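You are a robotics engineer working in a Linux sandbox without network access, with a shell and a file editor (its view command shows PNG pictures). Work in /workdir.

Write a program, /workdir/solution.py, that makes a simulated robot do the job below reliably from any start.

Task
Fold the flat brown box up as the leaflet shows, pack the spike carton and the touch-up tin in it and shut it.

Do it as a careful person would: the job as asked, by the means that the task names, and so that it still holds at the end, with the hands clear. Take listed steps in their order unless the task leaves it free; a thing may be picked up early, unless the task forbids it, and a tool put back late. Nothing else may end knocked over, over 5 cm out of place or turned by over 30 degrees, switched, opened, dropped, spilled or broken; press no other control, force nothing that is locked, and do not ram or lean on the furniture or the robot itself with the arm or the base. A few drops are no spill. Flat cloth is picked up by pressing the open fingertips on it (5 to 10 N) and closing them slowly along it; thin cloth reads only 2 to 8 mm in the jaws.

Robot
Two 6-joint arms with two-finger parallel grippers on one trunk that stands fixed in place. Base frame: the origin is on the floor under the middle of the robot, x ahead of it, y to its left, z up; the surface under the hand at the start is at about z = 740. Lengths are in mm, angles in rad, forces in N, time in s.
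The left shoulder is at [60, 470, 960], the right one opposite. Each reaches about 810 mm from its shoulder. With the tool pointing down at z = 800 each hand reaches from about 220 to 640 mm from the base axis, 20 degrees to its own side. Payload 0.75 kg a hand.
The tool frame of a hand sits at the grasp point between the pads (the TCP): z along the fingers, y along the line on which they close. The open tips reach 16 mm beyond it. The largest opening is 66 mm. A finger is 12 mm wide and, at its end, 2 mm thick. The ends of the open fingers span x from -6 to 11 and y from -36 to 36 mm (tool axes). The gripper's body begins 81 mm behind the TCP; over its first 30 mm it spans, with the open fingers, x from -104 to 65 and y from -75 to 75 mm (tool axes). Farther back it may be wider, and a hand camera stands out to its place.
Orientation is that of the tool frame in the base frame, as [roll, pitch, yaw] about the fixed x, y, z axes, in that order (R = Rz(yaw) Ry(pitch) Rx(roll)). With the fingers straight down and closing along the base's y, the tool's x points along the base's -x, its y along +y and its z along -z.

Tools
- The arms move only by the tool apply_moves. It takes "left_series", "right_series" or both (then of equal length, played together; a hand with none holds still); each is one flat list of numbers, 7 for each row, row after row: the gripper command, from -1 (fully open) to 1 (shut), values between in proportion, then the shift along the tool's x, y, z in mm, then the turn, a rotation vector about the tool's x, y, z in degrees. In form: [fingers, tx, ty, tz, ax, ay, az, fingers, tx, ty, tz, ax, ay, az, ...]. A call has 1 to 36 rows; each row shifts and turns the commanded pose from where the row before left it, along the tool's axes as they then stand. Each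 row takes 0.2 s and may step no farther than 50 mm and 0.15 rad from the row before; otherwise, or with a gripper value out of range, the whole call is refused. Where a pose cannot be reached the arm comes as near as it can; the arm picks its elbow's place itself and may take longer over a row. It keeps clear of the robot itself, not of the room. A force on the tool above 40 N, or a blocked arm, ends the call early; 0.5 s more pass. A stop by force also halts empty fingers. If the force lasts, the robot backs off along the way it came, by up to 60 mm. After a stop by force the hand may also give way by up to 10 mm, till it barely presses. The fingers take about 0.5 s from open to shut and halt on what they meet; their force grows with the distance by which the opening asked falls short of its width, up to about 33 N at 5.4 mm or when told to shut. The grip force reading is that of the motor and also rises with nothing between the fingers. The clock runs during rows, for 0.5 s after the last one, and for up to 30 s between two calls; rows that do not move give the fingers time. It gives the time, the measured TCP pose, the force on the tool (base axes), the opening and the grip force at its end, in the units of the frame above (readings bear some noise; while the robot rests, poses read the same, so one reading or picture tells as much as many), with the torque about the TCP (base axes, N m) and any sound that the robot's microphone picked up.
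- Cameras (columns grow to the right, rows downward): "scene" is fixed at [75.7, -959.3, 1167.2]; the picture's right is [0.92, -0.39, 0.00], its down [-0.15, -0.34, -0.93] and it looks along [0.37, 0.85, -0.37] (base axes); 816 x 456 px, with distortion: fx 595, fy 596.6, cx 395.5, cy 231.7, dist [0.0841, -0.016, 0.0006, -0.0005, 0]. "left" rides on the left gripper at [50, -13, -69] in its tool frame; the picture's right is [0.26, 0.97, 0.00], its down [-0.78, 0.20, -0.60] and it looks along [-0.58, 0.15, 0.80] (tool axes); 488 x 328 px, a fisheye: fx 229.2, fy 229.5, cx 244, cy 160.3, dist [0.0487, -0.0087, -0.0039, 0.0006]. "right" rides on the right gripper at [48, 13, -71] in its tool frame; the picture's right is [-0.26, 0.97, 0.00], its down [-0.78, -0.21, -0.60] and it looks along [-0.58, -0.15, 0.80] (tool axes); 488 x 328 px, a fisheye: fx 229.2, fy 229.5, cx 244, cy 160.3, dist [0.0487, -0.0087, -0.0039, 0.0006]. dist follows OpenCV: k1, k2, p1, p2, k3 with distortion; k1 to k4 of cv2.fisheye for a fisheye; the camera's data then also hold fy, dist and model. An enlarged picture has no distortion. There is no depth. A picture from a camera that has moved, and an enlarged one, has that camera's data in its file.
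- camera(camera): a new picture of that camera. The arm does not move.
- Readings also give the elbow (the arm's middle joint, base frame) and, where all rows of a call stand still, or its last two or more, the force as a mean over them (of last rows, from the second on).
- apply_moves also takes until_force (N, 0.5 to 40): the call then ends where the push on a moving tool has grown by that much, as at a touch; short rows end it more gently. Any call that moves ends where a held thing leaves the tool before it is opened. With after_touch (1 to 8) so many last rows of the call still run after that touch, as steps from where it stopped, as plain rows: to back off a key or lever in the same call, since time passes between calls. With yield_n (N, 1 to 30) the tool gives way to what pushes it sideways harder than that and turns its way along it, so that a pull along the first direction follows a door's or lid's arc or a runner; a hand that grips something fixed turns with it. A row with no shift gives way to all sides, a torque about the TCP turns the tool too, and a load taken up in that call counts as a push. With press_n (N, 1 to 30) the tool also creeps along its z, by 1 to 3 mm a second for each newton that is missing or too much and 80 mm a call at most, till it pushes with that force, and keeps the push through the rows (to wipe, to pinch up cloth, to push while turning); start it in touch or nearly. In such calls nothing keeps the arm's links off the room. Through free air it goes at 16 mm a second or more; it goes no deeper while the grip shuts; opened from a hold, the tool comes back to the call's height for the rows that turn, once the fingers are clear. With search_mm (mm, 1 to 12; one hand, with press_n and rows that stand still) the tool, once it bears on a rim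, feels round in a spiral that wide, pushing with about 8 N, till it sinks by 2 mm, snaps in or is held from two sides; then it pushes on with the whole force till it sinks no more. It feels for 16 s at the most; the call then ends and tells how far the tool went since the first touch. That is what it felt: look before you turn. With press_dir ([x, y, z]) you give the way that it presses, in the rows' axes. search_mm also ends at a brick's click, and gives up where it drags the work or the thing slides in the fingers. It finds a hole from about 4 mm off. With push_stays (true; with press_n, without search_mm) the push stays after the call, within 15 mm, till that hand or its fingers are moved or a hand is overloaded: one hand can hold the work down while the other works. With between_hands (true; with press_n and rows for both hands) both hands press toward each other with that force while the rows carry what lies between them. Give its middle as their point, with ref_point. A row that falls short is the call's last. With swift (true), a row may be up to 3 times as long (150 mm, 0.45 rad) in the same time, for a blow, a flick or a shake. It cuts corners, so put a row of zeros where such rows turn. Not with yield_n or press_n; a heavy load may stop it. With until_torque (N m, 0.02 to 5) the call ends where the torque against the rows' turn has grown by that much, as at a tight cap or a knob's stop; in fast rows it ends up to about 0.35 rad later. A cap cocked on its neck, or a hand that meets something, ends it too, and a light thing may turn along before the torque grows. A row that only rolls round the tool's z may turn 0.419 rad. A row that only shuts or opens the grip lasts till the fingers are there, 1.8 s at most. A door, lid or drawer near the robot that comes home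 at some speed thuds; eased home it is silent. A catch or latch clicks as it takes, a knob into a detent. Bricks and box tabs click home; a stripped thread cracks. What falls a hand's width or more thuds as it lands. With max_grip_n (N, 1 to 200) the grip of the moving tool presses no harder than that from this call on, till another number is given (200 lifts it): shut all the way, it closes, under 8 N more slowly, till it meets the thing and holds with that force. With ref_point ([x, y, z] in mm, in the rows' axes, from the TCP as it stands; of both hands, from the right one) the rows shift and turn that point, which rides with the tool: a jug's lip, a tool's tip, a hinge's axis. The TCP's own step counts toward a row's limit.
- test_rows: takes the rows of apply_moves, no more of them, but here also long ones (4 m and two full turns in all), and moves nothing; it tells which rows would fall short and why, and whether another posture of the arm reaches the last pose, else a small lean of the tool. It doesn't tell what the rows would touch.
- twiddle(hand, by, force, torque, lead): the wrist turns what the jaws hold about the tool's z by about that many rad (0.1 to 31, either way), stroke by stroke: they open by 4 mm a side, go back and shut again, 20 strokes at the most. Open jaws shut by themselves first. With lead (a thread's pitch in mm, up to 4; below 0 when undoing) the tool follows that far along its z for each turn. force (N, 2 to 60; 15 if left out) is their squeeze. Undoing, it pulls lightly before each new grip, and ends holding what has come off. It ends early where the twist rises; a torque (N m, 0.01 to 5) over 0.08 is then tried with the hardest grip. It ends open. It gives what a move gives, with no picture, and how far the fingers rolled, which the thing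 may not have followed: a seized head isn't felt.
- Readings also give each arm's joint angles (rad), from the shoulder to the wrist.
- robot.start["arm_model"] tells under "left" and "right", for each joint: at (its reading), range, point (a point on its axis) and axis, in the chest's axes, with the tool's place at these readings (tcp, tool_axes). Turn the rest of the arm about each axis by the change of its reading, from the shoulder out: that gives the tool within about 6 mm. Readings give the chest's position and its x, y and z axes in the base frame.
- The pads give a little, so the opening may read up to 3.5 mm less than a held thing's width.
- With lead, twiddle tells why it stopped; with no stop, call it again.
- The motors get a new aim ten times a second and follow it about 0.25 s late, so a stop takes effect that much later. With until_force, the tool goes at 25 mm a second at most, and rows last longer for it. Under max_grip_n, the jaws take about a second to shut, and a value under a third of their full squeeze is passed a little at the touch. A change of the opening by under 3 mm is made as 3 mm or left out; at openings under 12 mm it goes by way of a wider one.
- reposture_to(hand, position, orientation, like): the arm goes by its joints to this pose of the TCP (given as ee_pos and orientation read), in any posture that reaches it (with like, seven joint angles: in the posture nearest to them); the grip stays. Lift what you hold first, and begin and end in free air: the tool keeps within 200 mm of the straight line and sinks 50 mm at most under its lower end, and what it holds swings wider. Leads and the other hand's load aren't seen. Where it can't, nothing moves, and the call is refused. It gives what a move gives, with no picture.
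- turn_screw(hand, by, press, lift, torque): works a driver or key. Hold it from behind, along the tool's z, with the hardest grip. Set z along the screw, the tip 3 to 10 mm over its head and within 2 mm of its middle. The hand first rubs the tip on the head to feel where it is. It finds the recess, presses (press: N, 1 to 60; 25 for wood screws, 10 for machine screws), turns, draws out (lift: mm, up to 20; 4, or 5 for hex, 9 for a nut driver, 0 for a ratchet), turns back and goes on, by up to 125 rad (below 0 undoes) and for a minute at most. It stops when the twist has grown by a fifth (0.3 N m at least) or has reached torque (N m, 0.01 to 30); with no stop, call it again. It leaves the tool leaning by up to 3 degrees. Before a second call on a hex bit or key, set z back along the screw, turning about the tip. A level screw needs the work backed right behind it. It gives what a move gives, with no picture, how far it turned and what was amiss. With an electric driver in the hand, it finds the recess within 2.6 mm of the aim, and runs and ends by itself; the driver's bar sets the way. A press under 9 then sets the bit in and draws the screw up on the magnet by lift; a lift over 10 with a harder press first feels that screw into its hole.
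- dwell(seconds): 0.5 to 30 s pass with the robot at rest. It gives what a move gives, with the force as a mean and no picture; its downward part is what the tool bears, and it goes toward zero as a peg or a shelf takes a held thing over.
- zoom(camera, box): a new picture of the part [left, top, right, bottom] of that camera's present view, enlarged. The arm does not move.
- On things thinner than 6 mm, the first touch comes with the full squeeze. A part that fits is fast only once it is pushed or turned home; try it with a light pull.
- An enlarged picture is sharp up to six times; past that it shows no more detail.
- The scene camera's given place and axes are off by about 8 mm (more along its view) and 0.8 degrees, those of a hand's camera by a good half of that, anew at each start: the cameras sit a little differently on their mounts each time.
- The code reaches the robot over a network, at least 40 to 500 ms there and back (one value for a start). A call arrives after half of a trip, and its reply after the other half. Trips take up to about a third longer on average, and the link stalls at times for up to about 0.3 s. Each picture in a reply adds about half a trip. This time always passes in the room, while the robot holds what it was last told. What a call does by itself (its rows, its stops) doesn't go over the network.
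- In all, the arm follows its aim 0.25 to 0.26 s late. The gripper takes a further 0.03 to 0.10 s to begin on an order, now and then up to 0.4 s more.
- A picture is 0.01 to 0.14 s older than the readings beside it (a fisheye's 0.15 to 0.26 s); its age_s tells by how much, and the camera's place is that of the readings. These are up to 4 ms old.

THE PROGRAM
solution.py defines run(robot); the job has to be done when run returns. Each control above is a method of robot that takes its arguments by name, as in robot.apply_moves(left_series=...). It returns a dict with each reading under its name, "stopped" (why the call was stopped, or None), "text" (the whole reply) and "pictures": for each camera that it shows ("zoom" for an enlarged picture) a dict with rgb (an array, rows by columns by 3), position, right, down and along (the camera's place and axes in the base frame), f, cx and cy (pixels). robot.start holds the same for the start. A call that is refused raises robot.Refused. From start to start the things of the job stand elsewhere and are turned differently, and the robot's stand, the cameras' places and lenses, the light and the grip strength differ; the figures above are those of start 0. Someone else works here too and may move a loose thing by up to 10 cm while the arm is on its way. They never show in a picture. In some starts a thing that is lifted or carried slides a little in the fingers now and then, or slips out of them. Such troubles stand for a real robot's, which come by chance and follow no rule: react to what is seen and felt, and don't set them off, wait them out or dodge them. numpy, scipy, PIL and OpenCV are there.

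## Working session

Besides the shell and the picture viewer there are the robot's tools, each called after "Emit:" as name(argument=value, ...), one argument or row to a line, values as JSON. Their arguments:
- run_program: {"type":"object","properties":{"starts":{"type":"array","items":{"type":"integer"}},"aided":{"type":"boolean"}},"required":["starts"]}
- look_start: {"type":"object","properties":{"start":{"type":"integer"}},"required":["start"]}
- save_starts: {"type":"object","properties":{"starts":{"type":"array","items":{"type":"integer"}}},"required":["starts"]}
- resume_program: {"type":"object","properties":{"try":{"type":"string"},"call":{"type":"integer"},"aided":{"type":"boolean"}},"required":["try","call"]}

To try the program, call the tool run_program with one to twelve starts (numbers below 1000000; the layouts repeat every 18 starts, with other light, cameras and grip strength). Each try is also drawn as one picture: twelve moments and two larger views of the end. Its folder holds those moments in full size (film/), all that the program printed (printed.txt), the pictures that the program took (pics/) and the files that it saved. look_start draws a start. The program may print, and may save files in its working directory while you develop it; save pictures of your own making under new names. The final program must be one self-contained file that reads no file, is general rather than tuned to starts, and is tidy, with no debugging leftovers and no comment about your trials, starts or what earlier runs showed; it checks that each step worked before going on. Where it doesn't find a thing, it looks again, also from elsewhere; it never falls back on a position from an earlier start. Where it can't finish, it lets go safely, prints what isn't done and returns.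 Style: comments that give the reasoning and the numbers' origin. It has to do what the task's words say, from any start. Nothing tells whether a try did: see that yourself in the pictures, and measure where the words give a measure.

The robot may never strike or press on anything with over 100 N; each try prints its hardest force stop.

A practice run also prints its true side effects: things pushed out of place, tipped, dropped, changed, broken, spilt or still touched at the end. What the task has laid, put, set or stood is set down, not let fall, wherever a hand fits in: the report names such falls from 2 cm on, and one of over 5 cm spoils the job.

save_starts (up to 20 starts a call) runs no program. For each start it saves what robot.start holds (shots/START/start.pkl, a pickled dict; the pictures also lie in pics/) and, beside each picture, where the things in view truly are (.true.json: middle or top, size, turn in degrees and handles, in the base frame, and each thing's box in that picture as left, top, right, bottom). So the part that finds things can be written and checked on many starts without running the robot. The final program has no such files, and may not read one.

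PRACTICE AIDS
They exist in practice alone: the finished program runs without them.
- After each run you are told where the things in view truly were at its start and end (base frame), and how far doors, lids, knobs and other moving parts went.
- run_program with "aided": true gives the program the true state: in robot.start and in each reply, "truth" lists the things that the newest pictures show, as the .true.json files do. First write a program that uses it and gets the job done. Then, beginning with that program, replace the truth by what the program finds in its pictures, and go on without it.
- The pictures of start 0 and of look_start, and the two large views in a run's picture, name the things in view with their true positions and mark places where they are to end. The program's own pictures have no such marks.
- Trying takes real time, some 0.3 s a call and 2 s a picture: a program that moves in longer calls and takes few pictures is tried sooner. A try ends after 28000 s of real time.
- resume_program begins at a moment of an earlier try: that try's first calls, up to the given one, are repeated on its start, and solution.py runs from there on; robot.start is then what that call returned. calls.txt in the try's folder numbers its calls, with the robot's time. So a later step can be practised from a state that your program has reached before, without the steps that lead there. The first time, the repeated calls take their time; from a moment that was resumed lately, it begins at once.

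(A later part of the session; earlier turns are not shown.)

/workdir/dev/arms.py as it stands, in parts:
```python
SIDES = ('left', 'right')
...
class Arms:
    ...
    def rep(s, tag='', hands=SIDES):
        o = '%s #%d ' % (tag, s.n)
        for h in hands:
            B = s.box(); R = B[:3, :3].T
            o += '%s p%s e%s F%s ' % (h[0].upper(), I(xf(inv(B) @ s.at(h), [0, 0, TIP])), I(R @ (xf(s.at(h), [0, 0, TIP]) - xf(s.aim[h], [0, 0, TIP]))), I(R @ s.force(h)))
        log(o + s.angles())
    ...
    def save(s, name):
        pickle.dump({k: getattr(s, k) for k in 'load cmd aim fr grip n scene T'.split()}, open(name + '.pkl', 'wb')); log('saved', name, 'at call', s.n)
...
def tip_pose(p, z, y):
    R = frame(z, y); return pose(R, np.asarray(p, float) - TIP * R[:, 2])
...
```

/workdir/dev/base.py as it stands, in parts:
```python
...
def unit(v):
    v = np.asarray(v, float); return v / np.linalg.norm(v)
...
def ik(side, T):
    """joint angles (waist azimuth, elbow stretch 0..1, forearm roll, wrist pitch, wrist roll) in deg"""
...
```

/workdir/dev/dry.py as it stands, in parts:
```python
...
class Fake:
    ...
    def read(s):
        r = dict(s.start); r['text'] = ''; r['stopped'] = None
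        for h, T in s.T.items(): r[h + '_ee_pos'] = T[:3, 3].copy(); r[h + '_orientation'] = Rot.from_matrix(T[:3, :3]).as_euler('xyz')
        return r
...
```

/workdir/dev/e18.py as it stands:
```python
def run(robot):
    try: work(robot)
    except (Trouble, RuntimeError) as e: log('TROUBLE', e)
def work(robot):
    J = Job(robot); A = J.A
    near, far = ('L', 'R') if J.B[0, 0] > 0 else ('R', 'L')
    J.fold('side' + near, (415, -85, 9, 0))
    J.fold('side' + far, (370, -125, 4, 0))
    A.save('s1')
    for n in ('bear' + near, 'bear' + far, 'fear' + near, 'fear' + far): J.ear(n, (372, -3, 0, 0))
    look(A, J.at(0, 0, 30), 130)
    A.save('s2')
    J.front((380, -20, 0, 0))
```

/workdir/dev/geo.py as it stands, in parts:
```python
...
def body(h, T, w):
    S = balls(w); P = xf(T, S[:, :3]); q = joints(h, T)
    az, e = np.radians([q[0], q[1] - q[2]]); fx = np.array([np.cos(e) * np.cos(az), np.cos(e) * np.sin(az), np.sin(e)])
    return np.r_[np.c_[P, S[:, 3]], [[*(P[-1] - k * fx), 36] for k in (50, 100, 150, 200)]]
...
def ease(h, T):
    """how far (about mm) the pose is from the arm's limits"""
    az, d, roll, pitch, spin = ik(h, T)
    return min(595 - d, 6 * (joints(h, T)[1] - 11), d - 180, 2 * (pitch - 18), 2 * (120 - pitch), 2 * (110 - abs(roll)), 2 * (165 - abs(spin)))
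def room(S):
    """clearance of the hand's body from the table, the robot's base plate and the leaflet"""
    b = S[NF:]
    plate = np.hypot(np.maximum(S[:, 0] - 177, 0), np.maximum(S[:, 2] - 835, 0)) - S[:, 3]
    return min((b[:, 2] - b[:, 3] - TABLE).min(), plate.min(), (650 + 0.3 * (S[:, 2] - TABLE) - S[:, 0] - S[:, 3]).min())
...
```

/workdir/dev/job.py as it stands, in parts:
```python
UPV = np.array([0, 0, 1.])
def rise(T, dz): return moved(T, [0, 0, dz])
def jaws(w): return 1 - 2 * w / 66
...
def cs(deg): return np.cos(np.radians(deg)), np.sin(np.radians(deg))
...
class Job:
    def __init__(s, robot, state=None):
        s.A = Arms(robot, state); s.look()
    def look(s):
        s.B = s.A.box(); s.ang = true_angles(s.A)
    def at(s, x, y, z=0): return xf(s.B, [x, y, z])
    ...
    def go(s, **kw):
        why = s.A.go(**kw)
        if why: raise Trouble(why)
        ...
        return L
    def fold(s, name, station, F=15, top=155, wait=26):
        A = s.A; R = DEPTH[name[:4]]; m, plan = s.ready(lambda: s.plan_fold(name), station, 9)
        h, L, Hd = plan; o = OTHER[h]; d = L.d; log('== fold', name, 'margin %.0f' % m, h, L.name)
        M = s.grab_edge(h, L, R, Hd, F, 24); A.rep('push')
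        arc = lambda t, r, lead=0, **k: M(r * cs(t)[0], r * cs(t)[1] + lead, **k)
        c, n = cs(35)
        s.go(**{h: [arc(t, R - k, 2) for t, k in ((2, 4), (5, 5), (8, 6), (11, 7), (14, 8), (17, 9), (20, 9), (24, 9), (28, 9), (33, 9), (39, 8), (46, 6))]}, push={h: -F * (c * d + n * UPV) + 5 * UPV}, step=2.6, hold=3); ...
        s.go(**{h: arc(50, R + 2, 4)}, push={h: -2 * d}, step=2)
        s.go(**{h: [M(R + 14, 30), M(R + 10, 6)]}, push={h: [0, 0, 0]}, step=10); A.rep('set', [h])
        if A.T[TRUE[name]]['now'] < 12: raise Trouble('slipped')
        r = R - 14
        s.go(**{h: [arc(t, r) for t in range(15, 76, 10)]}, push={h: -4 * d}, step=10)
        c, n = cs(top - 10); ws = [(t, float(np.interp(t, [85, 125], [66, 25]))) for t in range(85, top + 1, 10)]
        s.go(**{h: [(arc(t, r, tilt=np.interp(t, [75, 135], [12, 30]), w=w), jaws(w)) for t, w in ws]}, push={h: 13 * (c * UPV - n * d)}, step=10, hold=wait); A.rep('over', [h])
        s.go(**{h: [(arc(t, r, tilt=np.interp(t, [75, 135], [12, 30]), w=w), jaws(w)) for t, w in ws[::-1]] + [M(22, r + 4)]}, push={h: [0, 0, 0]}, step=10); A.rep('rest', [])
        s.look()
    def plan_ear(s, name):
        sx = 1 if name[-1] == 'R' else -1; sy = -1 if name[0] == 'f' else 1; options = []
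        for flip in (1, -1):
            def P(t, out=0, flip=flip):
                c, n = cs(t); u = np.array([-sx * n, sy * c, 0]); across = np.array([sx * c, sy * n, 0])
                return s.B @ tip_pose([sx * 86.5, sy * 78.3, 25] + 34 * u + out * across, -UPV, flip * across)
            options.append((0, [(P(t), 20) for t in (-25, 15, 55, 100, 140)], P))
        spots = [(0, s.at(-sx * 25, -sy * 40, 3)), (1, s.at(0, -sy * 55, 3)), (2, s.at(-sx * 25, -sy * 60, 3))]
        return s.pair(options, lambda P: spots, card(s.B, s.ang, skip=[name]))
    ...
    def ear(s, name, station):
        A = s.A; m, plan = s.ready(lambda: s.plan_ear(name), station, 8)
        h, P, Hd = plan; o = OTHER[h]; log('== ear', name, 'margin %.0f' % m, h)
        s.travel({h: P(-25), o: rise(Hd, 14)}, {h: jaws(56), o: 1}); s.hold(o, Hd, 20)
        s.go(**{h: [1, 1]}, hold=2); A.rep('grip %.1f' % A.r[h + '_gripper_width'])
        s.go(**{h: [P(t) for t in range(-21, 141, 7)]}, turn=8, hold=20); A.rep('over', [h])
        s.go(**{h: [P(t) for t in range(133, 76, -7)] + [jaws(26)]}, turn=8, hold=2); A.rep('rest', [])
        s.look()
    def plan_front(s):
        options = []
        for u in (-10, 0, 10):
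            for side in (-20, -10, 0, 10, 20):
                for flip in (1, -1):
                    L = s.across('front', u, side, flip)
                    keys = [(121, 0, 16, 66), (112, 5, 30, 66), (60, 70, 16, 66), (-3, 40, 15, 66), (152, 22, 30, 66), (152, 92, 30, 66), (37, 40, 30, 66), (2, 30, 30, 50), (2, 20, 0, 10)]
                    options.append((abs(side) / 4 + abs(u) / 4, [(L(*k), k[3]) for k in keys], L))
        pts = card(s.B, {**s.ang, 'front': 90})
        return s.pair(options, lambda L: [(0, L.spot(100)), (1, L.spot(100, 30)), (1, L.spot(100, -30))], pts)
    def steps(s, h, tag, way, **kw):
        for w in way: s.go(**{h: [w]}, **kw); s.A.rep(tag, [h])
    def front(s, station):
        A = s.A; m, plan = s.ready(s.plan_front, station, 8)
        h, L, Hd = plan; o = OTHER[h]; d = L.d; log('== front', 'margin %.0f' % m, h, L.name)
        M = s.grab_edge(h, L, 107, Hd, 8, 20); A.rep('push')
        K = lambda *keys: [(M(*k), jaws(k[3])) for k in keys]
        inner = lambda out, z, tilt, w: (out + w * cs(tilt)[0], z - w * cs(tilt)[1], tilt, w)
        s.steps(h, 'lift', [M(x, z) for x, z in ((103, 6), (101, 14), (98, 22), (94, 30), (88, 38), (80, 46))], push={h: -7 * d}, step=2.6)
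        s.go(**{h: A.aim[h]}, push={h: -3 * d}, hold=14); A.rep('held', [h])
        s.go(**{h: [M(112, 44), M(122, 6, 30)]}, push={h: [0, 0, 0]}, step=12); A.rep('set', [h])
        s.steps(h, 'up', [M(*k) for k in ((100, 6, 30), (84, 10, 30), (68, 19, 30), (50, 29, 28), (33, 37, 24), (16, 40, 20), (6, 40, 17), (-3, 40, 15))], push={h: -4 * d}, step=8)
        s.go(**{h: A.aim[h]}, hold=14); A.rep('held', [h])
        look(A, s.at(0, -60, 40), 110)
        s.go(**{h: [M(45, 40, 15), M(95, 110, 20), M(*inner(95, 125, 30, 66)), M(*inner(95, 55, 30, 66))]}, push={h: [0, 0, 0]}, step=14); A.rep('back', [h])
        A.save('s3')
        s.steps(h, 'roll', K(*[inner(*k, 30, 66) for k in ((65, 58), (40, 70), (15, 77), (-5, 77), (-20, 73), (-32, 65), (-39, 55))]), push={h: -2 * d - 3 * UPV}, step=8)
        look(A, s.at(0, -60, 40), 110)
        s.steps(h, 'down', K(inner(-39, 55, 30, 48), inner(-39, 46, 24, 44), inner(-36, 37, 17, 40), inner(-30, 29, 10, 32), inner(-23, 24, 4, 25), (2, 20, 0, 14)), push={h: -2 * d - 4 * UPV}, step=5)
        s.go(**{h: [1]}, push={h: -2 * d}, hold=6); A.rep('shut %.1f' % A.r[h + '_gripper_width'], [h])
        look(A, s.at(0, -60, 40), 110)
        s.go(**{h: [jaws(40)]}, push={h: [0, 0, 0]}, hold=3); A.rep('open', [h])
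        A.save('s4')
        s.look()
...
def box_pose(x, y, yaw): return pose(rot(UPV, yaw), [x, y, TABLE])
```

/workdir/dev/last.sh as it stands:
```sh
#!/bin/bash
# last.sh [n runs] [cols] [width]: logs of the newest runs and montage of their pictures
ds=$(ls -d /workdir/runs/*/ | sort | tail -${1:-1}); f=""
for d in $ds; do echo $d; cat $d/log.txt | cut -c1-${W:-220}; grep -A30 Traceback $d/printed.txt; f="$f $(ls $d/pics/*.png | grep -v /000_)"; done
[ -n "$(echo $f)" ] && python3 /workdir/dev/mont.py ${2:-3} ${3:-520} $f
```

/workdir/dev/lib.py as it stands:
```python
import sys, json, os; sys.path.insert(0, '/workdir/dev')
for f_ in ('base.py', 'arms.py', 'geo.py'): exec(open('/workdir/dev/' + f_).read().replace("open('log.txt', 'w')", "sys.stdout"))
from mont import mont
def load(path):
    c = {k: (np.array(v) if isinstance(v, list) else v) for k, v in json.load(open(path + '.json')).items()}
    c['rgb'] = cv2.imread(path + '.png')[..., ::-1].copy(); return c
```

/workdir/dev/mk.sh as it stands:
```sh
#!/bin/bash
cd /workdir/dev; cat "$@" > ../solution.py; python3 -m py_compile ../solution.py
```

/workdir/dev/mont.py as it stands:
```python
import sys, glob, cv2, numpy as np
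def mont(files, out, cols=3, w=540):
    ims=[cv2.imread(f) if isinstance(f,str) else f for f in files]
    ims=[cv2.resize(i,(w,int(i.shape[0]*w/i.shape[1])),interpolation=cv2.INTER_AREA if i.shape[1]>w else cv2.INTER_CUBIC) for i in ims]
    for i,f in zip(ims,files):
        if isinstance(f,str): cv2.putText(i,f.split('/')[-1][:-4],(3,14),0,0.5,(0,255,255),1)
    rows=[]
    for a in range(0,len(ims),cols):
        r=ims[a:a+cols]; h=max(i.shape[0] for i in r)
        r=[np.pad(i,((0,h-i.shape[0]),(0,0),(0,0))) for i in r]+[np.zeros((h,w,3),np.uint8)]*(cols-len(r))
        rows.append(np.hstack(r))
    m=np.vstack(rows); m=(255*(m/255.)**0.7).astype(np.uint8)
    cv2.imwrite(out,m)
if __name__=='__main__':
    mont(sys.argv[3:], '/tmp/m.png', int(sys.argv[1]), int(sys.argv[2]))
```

View /workdir/runs/036_start3/film.png

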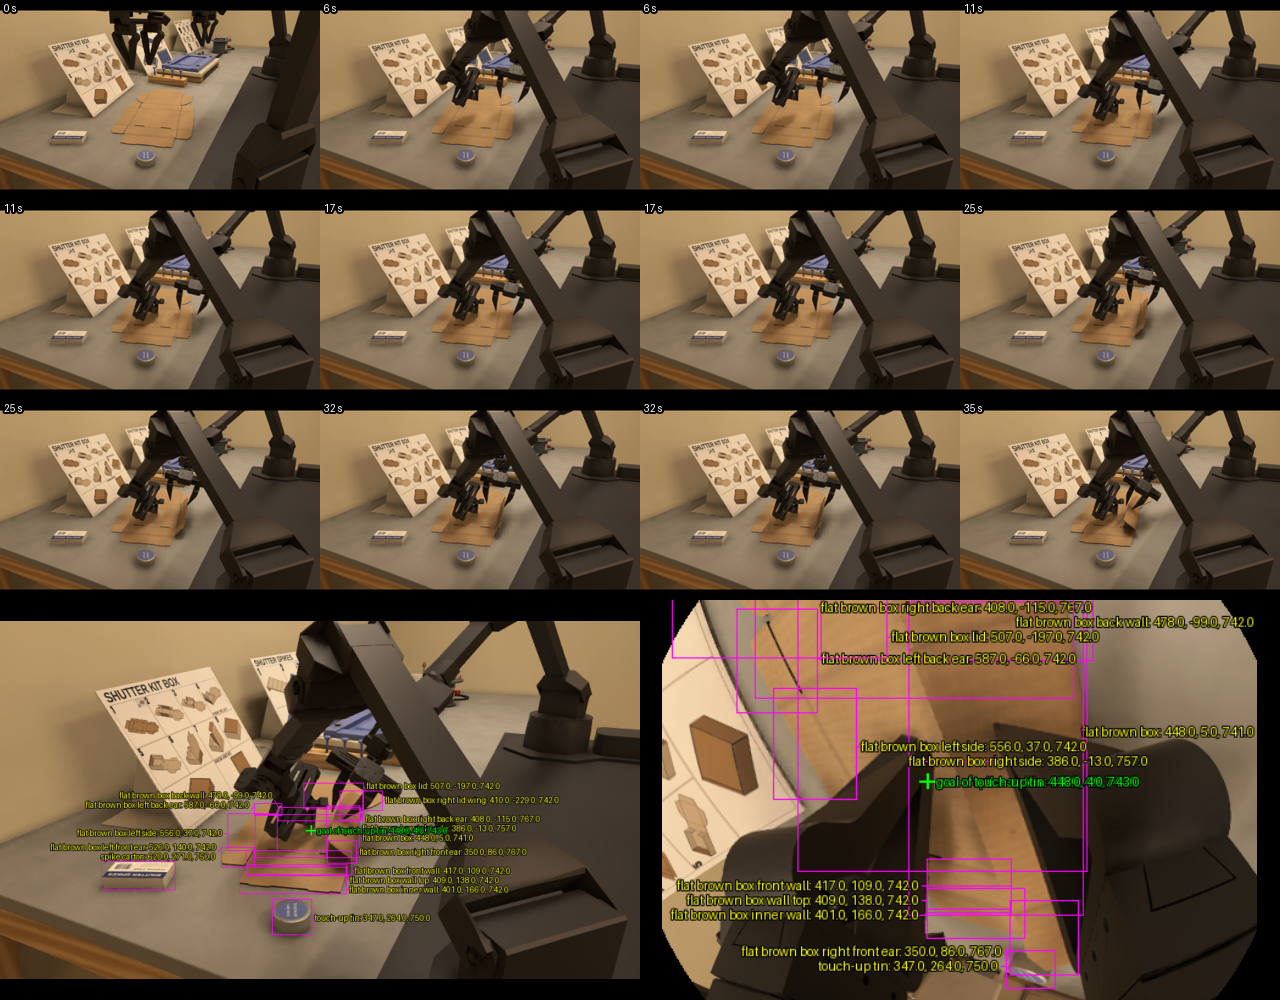

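```bash
cd /workdir/dev; python3 - <<'E'
s=open('job.py').read()
a=s.index("        c, n = cs(top - 10); ws ="); b=s.index("        s.look()\n    def plan_ear")
new='''        ws = [(t, float(np.interp(t, [85, 125], [66, 25]))) for t in range(85, 136, 10)]
        K = lambda t, w: (arc(t, r, tilt=np.interp(t, [75, 135], [12, 30]), w=w), jaws(w))
        s.go(**{h: [K(*k) for k in ws]}, push={h: 5 * unit(-UPV - d)}, step=10); A.rep('135', [h])
        down = (A.cmd[h][:3, :3].T @ unit(-UPV - 0.5 * d)).tolist()
        for N in (8, 11, 14, 14, 17):
            s.go(**{h: A.aim[h]}, press_n=N, press_dir=down, hold=7); A.rep('over %d' % N, [h])
        s.go(**{h: A.aim[h]}, press_n=4, press_dir=down, hold=4, learn=True); A.rep('eased', [h])
        s.go(**{h: [K(*k) for k in ws[::-1]] + [M(22, r + 4)]}, push={h: [0, 0, 0]}, step=10, learn=True); A.rep('rest', [h])
'''
s=s[:a]+new+s[b:]
s=s.replace(", F=15, top=155, wait=26",", F=15")
s=s.replace("press_dir=down, hold=4, learn=True)","press_dir=down, hold=4)")
open('job.py','w').write(s)
E
./mk.sh base.py arms.py geo.py job.py e18.py
```

```text
(no output)
```

Emit:
run_program(
  starts=[3],
  aided=true,
)

```text
start 3: the program ran to its end; ended at 351 s after 143 calls; force stops 0; side effects: kit box is still touched; kit box inner is still touched; picture: runs/037_start3/film.png
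truly, at the start (base frame, mm): flat brown box middle [442.0, 9.0, 742.0], turned -164.0 degrees; spike carton middle [620.0, 271.0, 750.0], turned 24.0 degrees; flat brown box inside top [442.0, 8.0, 743.0], turned -164.0 degrees; touch-up tin middle [347.0, 264.0, 750.0], turned 120.0 degrees; flat brown box right side middle [333.0, -23.0, 742.0], turned to -0.0 degrees (shut 90.0, open 0.0); flat brown box right front ear middle [303.0, 81.0, 742.0], turned to -0.0 degrees (shut 90.0, open 0.0); flat brown box right back ear middle [364.0, -126.0, 742.0], turned to -0.0 degrees (shut 90.0, open 0.0); flat brown box inner wall middle [395.0, 170.0, 742.0], turned to 0.0 degrees (shut 90.0, open 0.0); flat brown box wall top middle [403.0, 142.0, 742.0], turned to -0.0 degrees (shut 90.0, open 0.0); flat brown box front wall middle [411.0, 113.0, 742.0], turned to 0.0 degrees (shut 90.0, open 0.0); flat brown box back wall middle [473.0, -94.0, 742.0], turned to -0.1 degrees (shut 90.0, open 0.0); flat brown box right lid wing middle [404.0, -225.0, 741.0], turned to -0.0 degrees (shut 90.0, open 0.0); flat brown box left front ear middle [520.0, 144.0, 742.0], turned to -0.0 degrees (shut 90.0, open 0.0); flat brown box left side middle [551.0, 41.0, 742.0], turned to -0.0 degrees (shut 90.0, open 0.0); flat brown box lid middle [502.0, -193.0, 741.0], turned to 0.1 degrees (shut 90.0, open 0.0); flat brown box left back ear middle [581.0, -62.0, 742.0], turned to -0.0 degrees (shut 90.0, open 0.0)
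truly, at the end (base frame, mm): flat brown box middle [373.0, -6.0, 741.0], turned 180.0 degrees; spike carton middle [620.0, 271.0, 750.0], turned 24.0 degrees; flat brown box inside top [373.0, -8.0, 743.0], turned 180.0 degrees; touch-up tin middle [347.0, 264.0, 750.0], turned 120.0 degrees; flat brown box inner wall middle [373.0, 58.0, 794.0], turned to 14.0 degrees (shut 90.0, open 0.0); flat brown box wall top middle [373.0, 88.0, 793.0], turned to 92.9 degrees (shut 90.0, open 0.0); flat brown box left front ear middle [430.0, 72.0, 768.0], turned to 89.0 degrees (shut 90.0, open 0.0); flat brown box front wall middle [373.0, 83.0, 767.0], turned to 72.8 degrees (shut 90.0, open 0.0); flat brown box left side middle [459.0, -7.0, 768.0], turned to 90.8 degrees (shut 90.0, open 0.0); flat brown box left back ear middle [431.0, -95.0, 768.0], turned to 70.3 degrees (shut 90.0, open 0.0); flat brown box back wall middle [373.0, -115.0, 742.0], turned to 0.1 degrees (shut 90.0, open 0.0); flat brown box right front ear middle [317.0, 72.0, 767.0], turned to 90.3 degrees (shut 90.0, open 0.0); flat brown box right back ear middle [314.0, -94.0, 767.0], turned to 71.1 degrees (shut 90.0, open 0.0); flat brown box right side middle [287.0, -6.0, 768.0], turned to 91.2 degrees (shut 90.0, open 0.0); flat brown box lid middle [372.0, -218.0, 742.0], turned to -0.2 degrees (shut 90.0, open 0.0); flat brown box left lid wing middle [475.0, -221.0, 742.0], turned to 0.3 degrees (shut 90.0, open 0.0)
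truly, parts that move: flat brown box right side turns from 90 (shut) to 0 (open) degrees: -0 at the start, -0 to 154 on the way, 91.2 at the end; flat brown box right front ear turns from 90 (shut) to 0 (open) degrees: -0 at the start, -56.1 to 139 on the way, 90.3 at the end; flat brown box right back ear turns from 90 (shut) to 0 (open) degrees: -0 at the start, -56.1 to 137.8 on the way, 71.1 at the end; flat brown box inner wall turns from 90 (shut) to 0 (open) degrees: 0 at the start, 0 to 29.9 on the way, 14 at the end; flat brown box wall top turns from 90 (shut) to 0 (open) degrees: -0 at the start, -0 to 92.9 on the way, 92.9 at the end; flat brown box front wall turns from 90 (shut) to 0 (open) degrees: 0 at the start, -0.1 to 94.9 on the way, 72.8 at the end; flat brown box back wall turns from 90 (shut) to 0 (open) degrees: -0.1 at the start, -0.1 to 0.3 on the way, 0.1 at the end; flat brown box right lid wing turns from 90 (shut) to 0 (open) degrees: -0 at the start, -0 to 0.2 on the way, 0.2 at the end
```

```bash
cd /workdir; dev/last.sh 1 2 800 2>&1 | grep -v '^edge\|^push\|^lift\|^grip' | sed 's/box([^)]*) y[-0-9]* t0//'
```

```text
/workdir/runs/037_start3/
== fold sideR margin 17 right (-36, 0, 1)
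set #12 R p(121,30,12) e(-1,-1,-1) F(3,4,2)  RS=26 
135 #14 R p(51,31,35) e(-1,0,1) F(0,-3,7)  RS=134 
over 8 #15 R p(51,31,33) e(-1,0,-1) F(3,1,8)  RBE=-5 RFE=-5 RS=137 
over 11 #16 R p(49,30,31) e(-3,0,-3) F(7,4,13)  RBE=-15 RFE=-15 RS=142 
over 14 #17 R p(48,31,29) e(-4,0,-5) F(7,5,15)  RBE=-25 RFE=-25 RS=146 
over 14 #18 R p(47,30,28) e(-5,0,-6) F(10,4,15)  RBE=-29 RFE=-29 RS=147 
over 17 #19 R p(45,31,25) e(-7,0,-9) F(7,5,15)  RBE=-50 RFE=-50 RS=153 
eased #20 R p(45,31,25) e(-7,0,-9) F(-3,-6,6)  RBE=-56 RFE=-56 RS=154 
rest #21 R p(80,31,40) e(0,1,-10) F(-7,-7,-4)  RBE=-27 RFE=-27 RS=90 
== slide (370,-125) margin 34 {'left': -110, 'right': 110}
slid #29  RBE=-27 RFE=-27 RS=89 
== fold sideL margin 18 right (36, 24, -1)
set #41 R p(-112,27,14) e(2,-3,1) F(-2,-1,3)  LS=24 RBE=-27 RFE=-27 RS=89 
135 #43 R p(-44,28,36) e(1,-1,2) F(3,4,8)  LBE=-3 LFE=-3 LS=137 RBE=-27 RFE=-27 RS=89 
over 8 #44 R p(-44,27,34) e(1,-2,0) F(-5,1,8)  LBE=-8 LFE=-8 LS=139 RBE=-27 RFE=-27 RS=89 
over 11 #45 R p(-42,27,31) e(2,-2,-3) F(-3,1,13)  LBE=-20 LFE=-20 LS=144 RBE=-27 RFE=-27 RS=89 
over 14 #46 R p(-41,27,29) e(4,-2,-5) F(-2,3,17)  LBE=-28 LFE=-28 LS=147 RBE=-27 RFE=-27 RS=89 
over 14 #47 R p(-40,27,28) e(4,-3,-7) F(-2,3,15)  LBE=-38 LFE=-38 LS=149 RBE=-27 RFE=-27 RS=89 
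over 17 #48 R p(-37,27,20) e(8,-3,-14) F(-5,3,18)  LBE=-76 LFE=-76 LS=160 RBE=-27 RFE=-27 RS=89 
eased #49 R p(-36,27,23) e(8,-2,-11) F(4,3,8)  LBE=-70 LFE=-70 LS=158 RBE=-27 RFE=-27 RS=89 
rest #50 R p(-63,30,36) e(9,0,-15) F(4,1,0)  LBE=-38 LFE=-38 LS=93 RBE=-27 RFE=-27 RS=89 
saved s1 at call 50
== ear bearR margin 15 right
over #60 R p(58,41,31) e(-5,-11,6) F(-4,-8,5)  LBE=-37 LFE=-37 LS=92 RBE=138 RFE=-27 RS=81 
rest #61  LBE=-37 LFE=-37 LS=92 RBE=80 RFE=-27 RS=86 
== ear bearL margin 23 right
over #69 R p(-62,49,23) e(6,-5,-2) F(5,1,-1)  LBE=137 LFE=-37 LS=84 RBE=71 RFE=-27 RS=85 
rest #70  LBE=79 LFE=-37 LS=87 RBE=71 RFE=-27 RS=85 
== ear fearR margin 10 left
over #78 L p(73,-54,27) e(6,-2,2) F(7,-17,10)  LBE=64 LFE=-37 LS=88 RBE=71 RFE=139 RS=84 
rest #79  LBE=64 LFE=-37 LS=88 RBE=71 RFE=80 RS=84 
== slide (372,-3) margin 34 {'left': -110, 'right': 170}
slid #87  LBE=65 LFE=-37 LS=88 RBE=71 RFE=80 RS=84 WT=1 
== ear fearL margin 20 left
over #95 L p(-64,-54,21) e(-1,-4,-4) F(3,-3,0)  LBE=65 LFE=136 LS=87 RBE=71 RFE=80 RS=84 WT=1 
rest #96  LBE=65 LFE=78 LS=85 RBE=71 RFE=80 RS=84 WT=1 
saved s2 at call 97
== front margin 16 left (10, 20, 1)
held #114 L p(-6,-120,61) e(6,10,9) F(1,-2,-3)  FW=20 IW=26 LBE=65 LFE=78 LS=86 RBE=71 RFE=80 RS=84 WT=18 
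set #115 L p(-16,-175,26) e(0,0,5) F(-1,0,2)  FW=6 IW=12 LBE=65 LFE=78 LS=86 RBE=71 RFE=80 RS=84 WT=7 
up #116 L p(-11,-143,29) e(5,10,8) F(4,-4,2)  FW=7 IW=13 LBE=65 LFE=78 LS=86 RBE=71 RFE=80 RS=84 WT=7 
up #117 L p(-13,-128,32) e(3,8,7) F(5,-3,1)  FW=12 IW=16 LBE=65 LFE=78 LS=86 RBE=71 RFE=80 RS=84 WT=10 
up #118 L p(-11,-115,39) e(4,5,5) F(4,-5,1)  FW=17 IW=20 LBE=65 LFE=78 LS=86 RBE=71 RFE=80 RS=84 WT=13 
up #119 L p(-13,-100,47) e(2,1,4) F(6,-8,2)  FW=30 IW=18 LBE=65 LFE=78 LS=86 RBE=71 RFE=80 RS=84 WT=13 
up #120 L p(-12,-82,54) e(2,2,5) F(5,-9,2)  FW=51 IW=13 LBE=67 LFE=82 LS=84 RBE=71 RFE=82 RS=83 WT=9 
up #121 L p(-10,-62,55) e(4,4,5) F(6,-8,2)  FW=71 IW=13 LBE=67 LFE=86 LS=84 RBE=71 RFE=86 RS=82 WT=7 
up #122 L p(-9,-51,54) e(4,4,5) F(6,-10,3)  FW=84 IW=13 LBE=67 LFE=89 LS=84 RBE=71 RFE=88 RS=82 WT=7 
up #123 L p(-9,-46,52) e(4,-1,4) F(10,-13,4)  FW=90 IW=13 LBE=67 LFE=91 LS=84 RBE=71 RFE=91 RS=82 WT=7 
held #124 L p(-9,-46,51) e(3,-1,4) F(8,-13,6)  FW=91 IW=13 LBE=67 LFE=91 LS=84 RBE=71 RFE=91 RS=82 WT=7 
back #126 L p(-15,-203,43) e(1,1,6) F(-1,0,2)  FW=49 IW=13 LBE=67 LFE=82 LS=84 RBE=71 RFE=80 RS=82 WT=7 
saved s3 at call 126
roll #127 L p(-11,-170,43) e(4,4,3) F(5,-3,2)  FW=49 IW=13 LBE=67 LFE=82 LS=84 RBE=71 RFE=80 RS=82 WT=7 
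roll #128 L p(-13,-146,54) e(3,3,3) F(6,-3,1)  FW=61 IW=13 LBE=67 LFE=85 LS=84 RBE=71 RFE=83 RS=82 WT=7 
roll #129 L p(-13,-124,60) e(3,0,2) F(6,-4,1)  FW=76 IW=13 LBE=67 LFE=87 LS=84 RBE=71 RFE=87 RS=82 WT=8 
roll #130 L p(-13,-106,60) e(2,-2,2) F(8,-7,3)  FW=91 IW=14 LBE=67 LFE=91 LS=84 RBE=71 RFE=91 RS=82 WT=11 
roll #131 L p(-14,-95,57) e(1,-6,2) F(9,-12,7)  FW=94 IW=24 LBE=69 LFE=128 LS=82 RBE=71 RFE=123 RS=81 WT=33 
roll #132 L p(-18,-80,52) e(-3,-3,5) F(5,-8,8)  FW=95 IW=24 LBE=70 LFE=128 LS=81 RBE=71 RFE=129 RS=81 WT=58 
roll #133 L p(-22,-73,51) e(-7,-3,14) F(9,-15,20)  FW=95 IW=24 LBE=70 LFE=128 LS=81 RBE=71 RFE=129 RS=81 WT=58 
down #135 L p(-23,-64,55) e(-9,-2,13) F(7,-11,18)  FW=95 IW=25 LBE=70 LFE=129 LS=81 RBE=71 RFE=129 RS=81 WT=58 
down #136 L p(-23,-63,57) e(-10,-1,21) F(10,-15,25)  FW=95 IW=25 LBE=70 LFE=129 LS=81 RBE=71 RFE=129 RS=81 WT=58 
down #137 L p(-22,-61,59) e(-10,3,29) F(10,-16,30)  FW=95 IW=25 LBE=70 LFE=130 LS=82 RBE=71 RFE=130 RS=82 WT=58 
down #138 L p(-21,-59,61) e(-10,8,36) F(10,-15,33)  FW=94 IW=26 LBE=70 LFE=130 LS=82 RBE=71 RFE=130 RS=82 WT=59 
down #139 L p(-20,-58,62) e(-10,12,39) F(8,-10,32)  FW=94 IW=28 LBE=70 LFE=130 LS=82 RBE=71 RFE=130 RS=82 WT=57 
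down #140 L p(-20,-58,62) e(-10,17,43) F(6,-8,33)  FW=94 IW=16 LBE=70 LFE=131 LS=82 RBE=71 RFE=131 RS=82 WT=67 
shut 0.0 #141 L p(-20,-59,61) e(-10,17,42) F(-4,1,34)  FW=93 IW=14 LBE=70 LFE=130 LS=85 RBE=71 RFE=130 RS=85 WT=72 
open #143 L p(-19,-59,59) e(-9,17,40) F(-2,3,31)  FW=73 IW=14 LBE=70 LFE=89 LS=91 RBE=71 RFE=90 RS=91 WT=93 
saved s4 at call 143
```

```bash
cd /workdir/dev
python3 - <<'E'
s=open('job.py').read()
s=s.replace("""        for N in (8, 11, 14, 14, 17):
            s.go(**{h: A.aim[h]}, press_n=N, press_dir=down, hold=7); A.rep('over %d' % N, [h])
        s.go(**{h: A.aim[h]}, press_n=4, press_dir=down, hold=4); A.rep('eased', [h])
""","""        for N, rows in ((12, 4), (18, 34)):
            s.go(**{h: A.aim[h]}, press_n=N, press_dir=down, hold=rows); A.rep('over %d' % N, [h])
""")
s=s.replace("[sx * 86.5, sy * 78.3, 25] + 34 * u + out * across","[sx * (86.5 - out), sy * 78.3, 27] + 37 * u")
s=s.replace("for t in (-25, 15, 55, 100, 140)]","for t in (-25, 15, 55, 100, 147)]")
s=s.replace("[P(t) for t in range(-21, 141, 7)]}, turn=8, hold=20)","[P(t, 3 * (t > 60)) for t in range(-21, 148, 7)]}, turn=8, hold=22)")
s=s.replace("[P(t) for t in range(133, 76, -7)]","[P(t, 5) for t in range(140, 83, -7)]")
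a=s.index("        s.steps(h, 'lift'"); b=s.index("        s.go(**{h: [1]}, push={h: -2 * d}, hold=6)")
new='''        s.go(**{h: [M(x, z) for x, z in ((103, 6), (101, 14), (98, 22), (94, 30), (88, 38), (80, 46))]}, push={h: -7 * d}, step=2.6)
        s.go(**{h: A.aim[h]}, push={h: -3 * d}, hold=8); A.rep('held', [h])
        s.go(**{h: [M(112, 44), M(122, 6, 30)]}, push={h: [0, 0, 0]}, step=12); A.rep('set', [h])
        s.go(**{h: [M(*k) for k in ((100, 6, 30), (84, 10, 30), (68, 19, 30), (50, 29, 28), (33, 37, 24), (16, 40, 20), (8, 40, 17))]}, push={h: -4 * d}, step=6, hold=16); A.rep('up', [h])
        G = lambda t, tilt: M(53 * cs(t)[0] + 2 + 24 * cs(tilt)[1], 53 * cs(t)[1] + 2 + 24 * cs(tilt)[0], tilt, 0)
        s.go(**{h: [M(45, 40, 15), M(78, 62, 8), G(45, 8)]}, push={h: [0, 0, 0]}, step=10); A.rep('astride', [h])
        s.go(**{h: [1, 1]}, hold=2); A.rep('grip %.1f' % A.r[h + '_gripper_width'], [h])
        s.go(**{h: [G(35, 0), G(20, -6), G(4, -14)]}, push={h: -5 * UPV}, step=5, hold=20); A.rep('curl', [h])
        s.go(**{h: [G(20, -14), G(40, -14), G(55, -14), G(60, -14)]}, push={h: [0, 0, 0]}, step=5, hold=8); A.rep('raised', [h])
        s.go(**{h: [G(45, -14), jaws(50)]}, step=6, hold=3); A.rep('let go', [h])
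        s.go(**{h: [rise(A.aim[h], 50), M(110, 100, 40, 50), M(110, 37, 40, 50)]}, step=14); A.rep('back', [h])
        A.save('s3')
        s.steps(h, 'roll', K(*[(k, 37, 40, 50) for k in (70, 45, 30, 18, 7)]), push={h: -4 * d - 1 * UPV}, step=6)
        look(A, s.at(0, -60, 40), 110)
        s.steps(h, 'down', K((6, 35, 33, 48), (6, 32, 25, 45), (5, 30, 18, 42), (4, 27, 12, 38), (3, 24, 3, 26), (2, 22, 0, 14)), push={h: -2 * d - 4 * UPV}, step=5)
'''
s=s[:a]+new+s[b:]
s=s.replace("[(121, 0, 16, 66), (112, 5, 30, 66), (60, 70, 16, 66), (-3, 40, 15, 66), (152, 22, 30, 66), (152, 92, 30, 66), (37, 40, 30, 66), (2, 30, 30, 50), (2, 20, 0, 10)]","[(121, 0, 16, 66), (122, 5, 30, 66), (8, 40, 17, 66), (49, 29, -14, 0), (23, 71, -14, 0), (110, 100, 40, 50), (110, 37, 40, 50), (7, 37, 40, 50), (2, 20, 0, 10)]")
open('job.py','w').write(s)
E
./mk.sh base.py arms.py geo.py job.py e18.py
```

```text
(no output)
```

Emit:
run_program(
  starts=[3],
  aided=true,
)

```text
start 3: the program ran to its end; ended at 204 s after 69 calls; force stops 0; side effects: none; picture: runs/038_start3/film.png
truly, at the start (base frame, mm): flat brown box middle [442.0, 9.0, 742.0], turned -164.0 degrees; spike carton middle [620.0, 271.0, 750.0], turned 24.0 degrees; flat brown box inside top [442.0, 8.0, 743.0], turned -164.0 degrees; touch-up tin middle [347.0, 264.0, 750.0], turned 120.0 degrees; flat brown box right side middle [333.0, -23.0, 742.0], turned to -0.0 degrees (shut 90.0, open 0.0); flat brown box right front ear middle [303.0, 81.0, 742.0], turned to -0.0 degrees (shut 90.0, open 0.0); flat brown box right back ear middle [364.0, -126.0, 742.0], turned to -0.0 degrees (shut 90.0, open 0.0); flat brown box inner wall middle [395.0, 170.0, 742.0], turned to 0.0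 degrees (shut 90.0, open 0.0); flat brown box wall top middle [403.0, 142.0, 742.0], turned to -0.0 degrees (shut 90.0, open 0.0); flat brown box front wall middle [411.0, 113.0, 742.0], turned to 0.0 degrees (shut 90.0, open 0.0); flat brown box back wall middle [473.0, -94.0, 742.0], turned to -0.1 degrees (shut 90.0, open 0.0); flat brown box right lid wing middle [404.0, -225.0, 741.0], turned to -0.0 degrees (shut 90.0, open 0.0); flat brown box left front ear middle [520.0, 144.0, 742.0], turned to -0.0 degrees (shut 90.0, open 0.0); flat brown box left side middle [551.0, 41.0, 742.0], turned to -0.0 degrees (shut 90.0, open 0.0); flat brown box lid middle [502.0, -193.0, 741.0], turned to 0.1 degrees (shut 90.0, open 0.0); flat brown box left back ear middle [581.0, -62.0, 742.0], turned to -0.0 degrees (shut 90.0, open 0.0)
truly, at the end (base frame, mm): flat brown box middle [368.0, -5.0, 742.0], turned 178.0 degrees; spike carton middle [620.0, 271.0, 750.0], turned 24.0 degrees; flat brown box inside top [368.0, -7.0, 743.0], turned 178.0 degrees; touch-up tin middle [347.0, 264.0, 750.0], turned 120.0 degrees; flat brown box wall top middle [372.0, 133.0, 742.0], turned to 0.6 degrees (shut 90.0, open 0.0); flat brown box front wall middle [371.0, 103.0, 742.0], turned to -0.0 degrees (shut 90.0, open 0.0); flat brown box inner wall middle [373.0, 162.0, 742.0], turned to -0.0 degrees (shut 90.0, open 0.0); flat brown box lid middle [361.0, -217.0, 741.0], turned to 0.0 degrees (shut 90.0, open 0.0); flat brown box back wall middle [364.0, -114.0, 742.0], turned to -0.0 degrees (shut 90.0, open 0.0); flat brown box left back ear middle [424.0, -91.0, 770.0], turned to 80.0 degrees (shut 90.0, open 0.0); flat brown box right front ear middle [266.0, 101.0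, 767.0], turned to -33.9 degrees (shut 90.0, open 0.0); flat brown box right back ear middle [301.0, -97.0, 770.0], turned to 57.6 degrees (shut 90.0, open 0.0); flat brown box left lid wing middle [463.0, -223.0, 742.0], turned to 0.3 degrees (shut 90.0, open 0.0); flat brown box left front ear middle [479.0, 91.0, 767.0], turned to -41.9 degrees (shut 90.0, open 0.0); flat brown box right lid wing middle [258.0, -217.0, 742.0], turned to 0.3 degrees (shut 90.0, open 0.0); flat brown box lid flap middle [357.0, -315.0, 742.0], turned to 0.4 degrees (shut 90.0, open 0.0)
truly, parts that move: flat brown box right side turns from 90 (shut) to 0 (open) degrees: -0 at the start, -0 to 160.6 on the way, 85.9 at the end; flat brown box right front ear turns from 90 (shut) to 0 (open) degrees: -0 at the start, -77.1 to 0.2 on the way, -33.9 at the end; flat brown box right back ear turns from 90 (shut) to 0 (open) degrees: -0 at the start, -77 to 101.7 on the way, 57.6 at the end; flat brown box inner wall turns from 90 (shut) to 0 (open) degrees: 0 at the start, 0 to 0 on the way, -0 at the end; flat brown box wall top turns from 90 (shut) to 0 (open) degrees: -0 at the start, -0 to 0.6 on the way, 0.6 at the end; flat brown box front wall turns from 90 (shut) to 0 (open) degrees: 0 at the start, -0.1 to 0.5 on the way, -0 at the end; flat brown box back wall turns from 90 (shut) to 0 (open) degrees: -0.1 at the start, -0.1 to 0.2 on the way, -0 at the end; flat brown box right lid wing turns from 90 (shut) to 0 (open) degrees: -0 at the start, -0 to 0.3 on the way, 0.3 at the end
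```

```bash
cd /workdir; dev/last.sh 1 2 800 2>&1 | grep -v '^edge\|^push\|^lift' | sed 's/box([^)]*) y[-0-9]* t0//'
```

```text
/workdir/runs/038_start3/
== fold sideR margin 17 right (-36, 0, 1)
set #12 R p(121,28,11) e(0,-2,-2) F(2,2,2)  RS=27 
135 #14 R p(51,29,35) e(-1,-1,1) F(1,-3,6)  RS=134 
over 12 #15 R p(49,29,32) e(-3,-1,-2) F(5,2,13)  RBE=-10 RFE=-10 RS=140 
over 18 #16 R p(42,29,22) e(-10,-1,-12) F(11,5,17)  RBE=-77 RFE=-77 RS=161 
rest #17 R p(74,30,29) e(-6,0,-21) F(-7,-5,-3)  RBE=-41 RFE=-41 RS=94 
== slide (370,-125) margin 34 {'left': -110, 'right': 110}
slid #25  RBE=-41 RFE=-41 RS=93 
== fold sideL margin 18 right (36, 24, -1)
set #37 R p(-114,27,13) e(0,-3,0) F(-3,0,2)  LS=23 RBE=-41 RFE=-41 RS=93 
135 #39 R p(-44,26,36) e(0,-3,1) F(3,4,8)  LBE=-4 LFE=-4 LS=137 RBE=-41 RFE=-41 RS=93 
over 12 #40 R p(-45,26,32) e(0,-4,-2) F(-4,1,11)  LBE=-11 LFE=-11 LS=140 RBE=-41 RFE=-41 RS=93 
over 18 #41 R p(-37,26,20) e(6,-4,-14) F(-5,4,22)  LBE=-78 LFE=-78 LS=161 RBE=-41 RFE=-41 RS=93 
rest #42 R p(-59,27,25) e(13,-2,-26) F(5,2,3)  LBE=-42 LFE=-42 LS=94 RBE=-41 RFE=-41 RS=93 
saved s1 at call 42
== ear bearR margin 17 right
grip 2.3 #49 L p(21,-35,12) e(2,5,7) F(-1,6,21) R p(116,130,26) e(-2,2,-1) F(-4,0,2)  LBE=-42 LFE=-42 LS=94 RBE=-32 RFE=-41 RS=92 
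over #51 R p(33,58,32) e(-17,-2,5) F(-12,-9,1)  LBE=-42 LFE=-42 LS=93 RBE=102 RFE=-34 RS=81 
rest #52  LBE=-42 LFE=-42 LS=93 RBE=58 RFE=-34 RS=86 
== ear bearL margin 22 right
grip 2.2 #58 L p(25,-45,11) e(-4,4,6) F(-1,2,20) R p(-105,122,23) e(-1,3,-4) F(0,2,1)  LBE=-24 LFE=-42 LS=92 RBE=58 RFE=-34 RS=86 
over #60 R p(-60,41,26) e(11,-6,-1) F(5,1,-1)  LBE=141 LFE=-42 LS=83 RBE=58 RFE=-34 RS=86 
rest #61  LBE=82 LFE=-42 LS=86 RBE=58 RFE=-34 RS=86 
== slide (372,-3) margin 34 {'left': -110, 'right': 170}
slid #69  LBE=80 LFE=-42 LS=86 RBE=58 RFE=-34 RS=86 
TROUBLE out of reach
```

```bash
cd /workdir/dev; cat /tmp/map2.py; cat > /tmp/chk.py <<'E'
exec(open('/workdir/dev/lib.py').read()); exec(open('/workdir/dev/job.py').read())
J=Job.__new__(Job)
J.ang={'sideR':86,'sideL':86,'bearR':80,'bearL':80,'fearR':-35,'fearL':-35}
for yaw in (178,0):
  J.B=box_pose(368,-5,yaw)
  for n in ('fearR','fearL','bearR','bearL'):
    m,p=J.plan_ear(n); print(yaw,n,round(m),p and p[0])
    sx = 1 if n[-1] == 'R' else -1; sy = -1 if n[0] == 'f' else 1
    for h in SIDES:
      for flip in (1,-1):
        def P(t):
            c, n = cs(t); u = np.array([-sx * n, sy * c, 0]); across = np.array([sx * c, sy * n, 0])
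            return J.B @ tip_pose([sx * 86.5, sy * 78.3, 27] + 37 * u, -UPV, flip * across)
        if min(ease(h,P(t)) for t in (60,61))>-20: print('   ',h,flip,[(round(ease(h,P(t))),round(room(body(h,P(t),20))),round(ik(h,P(t))[4])) for t in (-25,15,55,100,147)])
E
python3 /tmp/chk.py
```

```text
exec(open('/workdir/dev/lib.py').read()); exec(open('/workdir/dev/job.py').read())
J=Job.__new__(Job); J.ang={}
def f(p): return '%3.0f%s '%(p[0],p[1][0][0] if p[1] else '-')
for yaw in map(int,sys.argv[1:]):
  for x in (360,385,410):
    for y in (-120,-80,-40,0):
        J.B=box_pose(x,y,yaw); o='yaw %d %d %d: '%(yaw,x,y)
        near,far=('L','R') if abs(yaw)<90 else ('R','L')
        J.ang={'sideR':78,'sideL':78}; o+=' ears'
        for e in ('fear'+near,'fear'+far,'bear'+near,'bear'+far): o+=f(J.plan_ear(e))
        J.ang={'sideR':80,'sideL':80,'fearR':75,'fearL':75,'bearR':75,'bearL':75}; o+=' front'+f(J.plan_front())
        print(o,flush=True)
178 fearR -15 None
    left 1 [(-15, 39, -173), (59, 56, -130), (66, 70, -89), (73, 67, -45), (77, 66, -1)]
    left -1 [(56, 39, 7), (59, 56, 50), (66, 63, 91), (60, 59, 135), (-28, 66, 179)]
178 fearL 18 left
    left 1 [(41, 93, 75), (62, 93, 34), (68, 93, -9), (52, 93, -56), (23, 93, -104)]
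    left -1 [(41, 93, -105), (38, 93, -146), (-12, 93, 171), (52, 93, 124), (23, 93, 76)]
178 bearR -15 None
    right 1 [(55, 35, -3), (57, 50, -46), (63, 60, -87), (68, 54, -131), (-19, 64, -175)]
    right -1 [(-25, 35, 177), (57, 50, 134), (63, 65, 93), (71, 62, 49), (75, 64, 5)]
178 bearL 27 right
    right 1 [(59, 93, 108), (31, 93, 149), (-6, 93, -168), (66, 93, -120), (36, 93, -73)]
    right -1 [(59, 93, -72), (78, 93, -31), (82, 93, 12), (66, 93, 60), (36, 93, 107)]
0 fearR 19 right
    right 1 [(53, 93, 106), (35, 93, 147), (-10, 93, -170), (63, 93, -122), (34, 93, -75)]
    right -1 [(53, 93, -74), (74, 93, -33), (79, 93, 10), (63, 93, 58), (34, 93, 105)]
0 fearL -15 None
    right 1 [(54, 37, -5), (57, 53, -48), (63, 62, -90), (63, 56, -133), (-24, 65, -177)]
    right -1 [(-20, 37, 175), (57, 53, 132), (63, 68, 90), (71, 65, 47), (74, 65, 3)]
0 bearR 25 left
    left 1 [(47, 93, 73), (67, 93, 32), (71, 93, -11), (55, 93, -58), (26, 93, -106)]
    left -1 [(47, 93, -107), (34, 93, -148), (-8, 93, 169), (55, 93, 122), (26, 93, 74)]
0 bearL -15 None
    left 1 [(-21, 37, -175), (59, 53, -132), (66, 68, -91), (73, 65, -47), (77, 65, -4)]
    left -1 [(56, 37, 5), (59, 53, 48), (66, 62, 89), (65, 56, 133), (-23, 65, 176)]
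```

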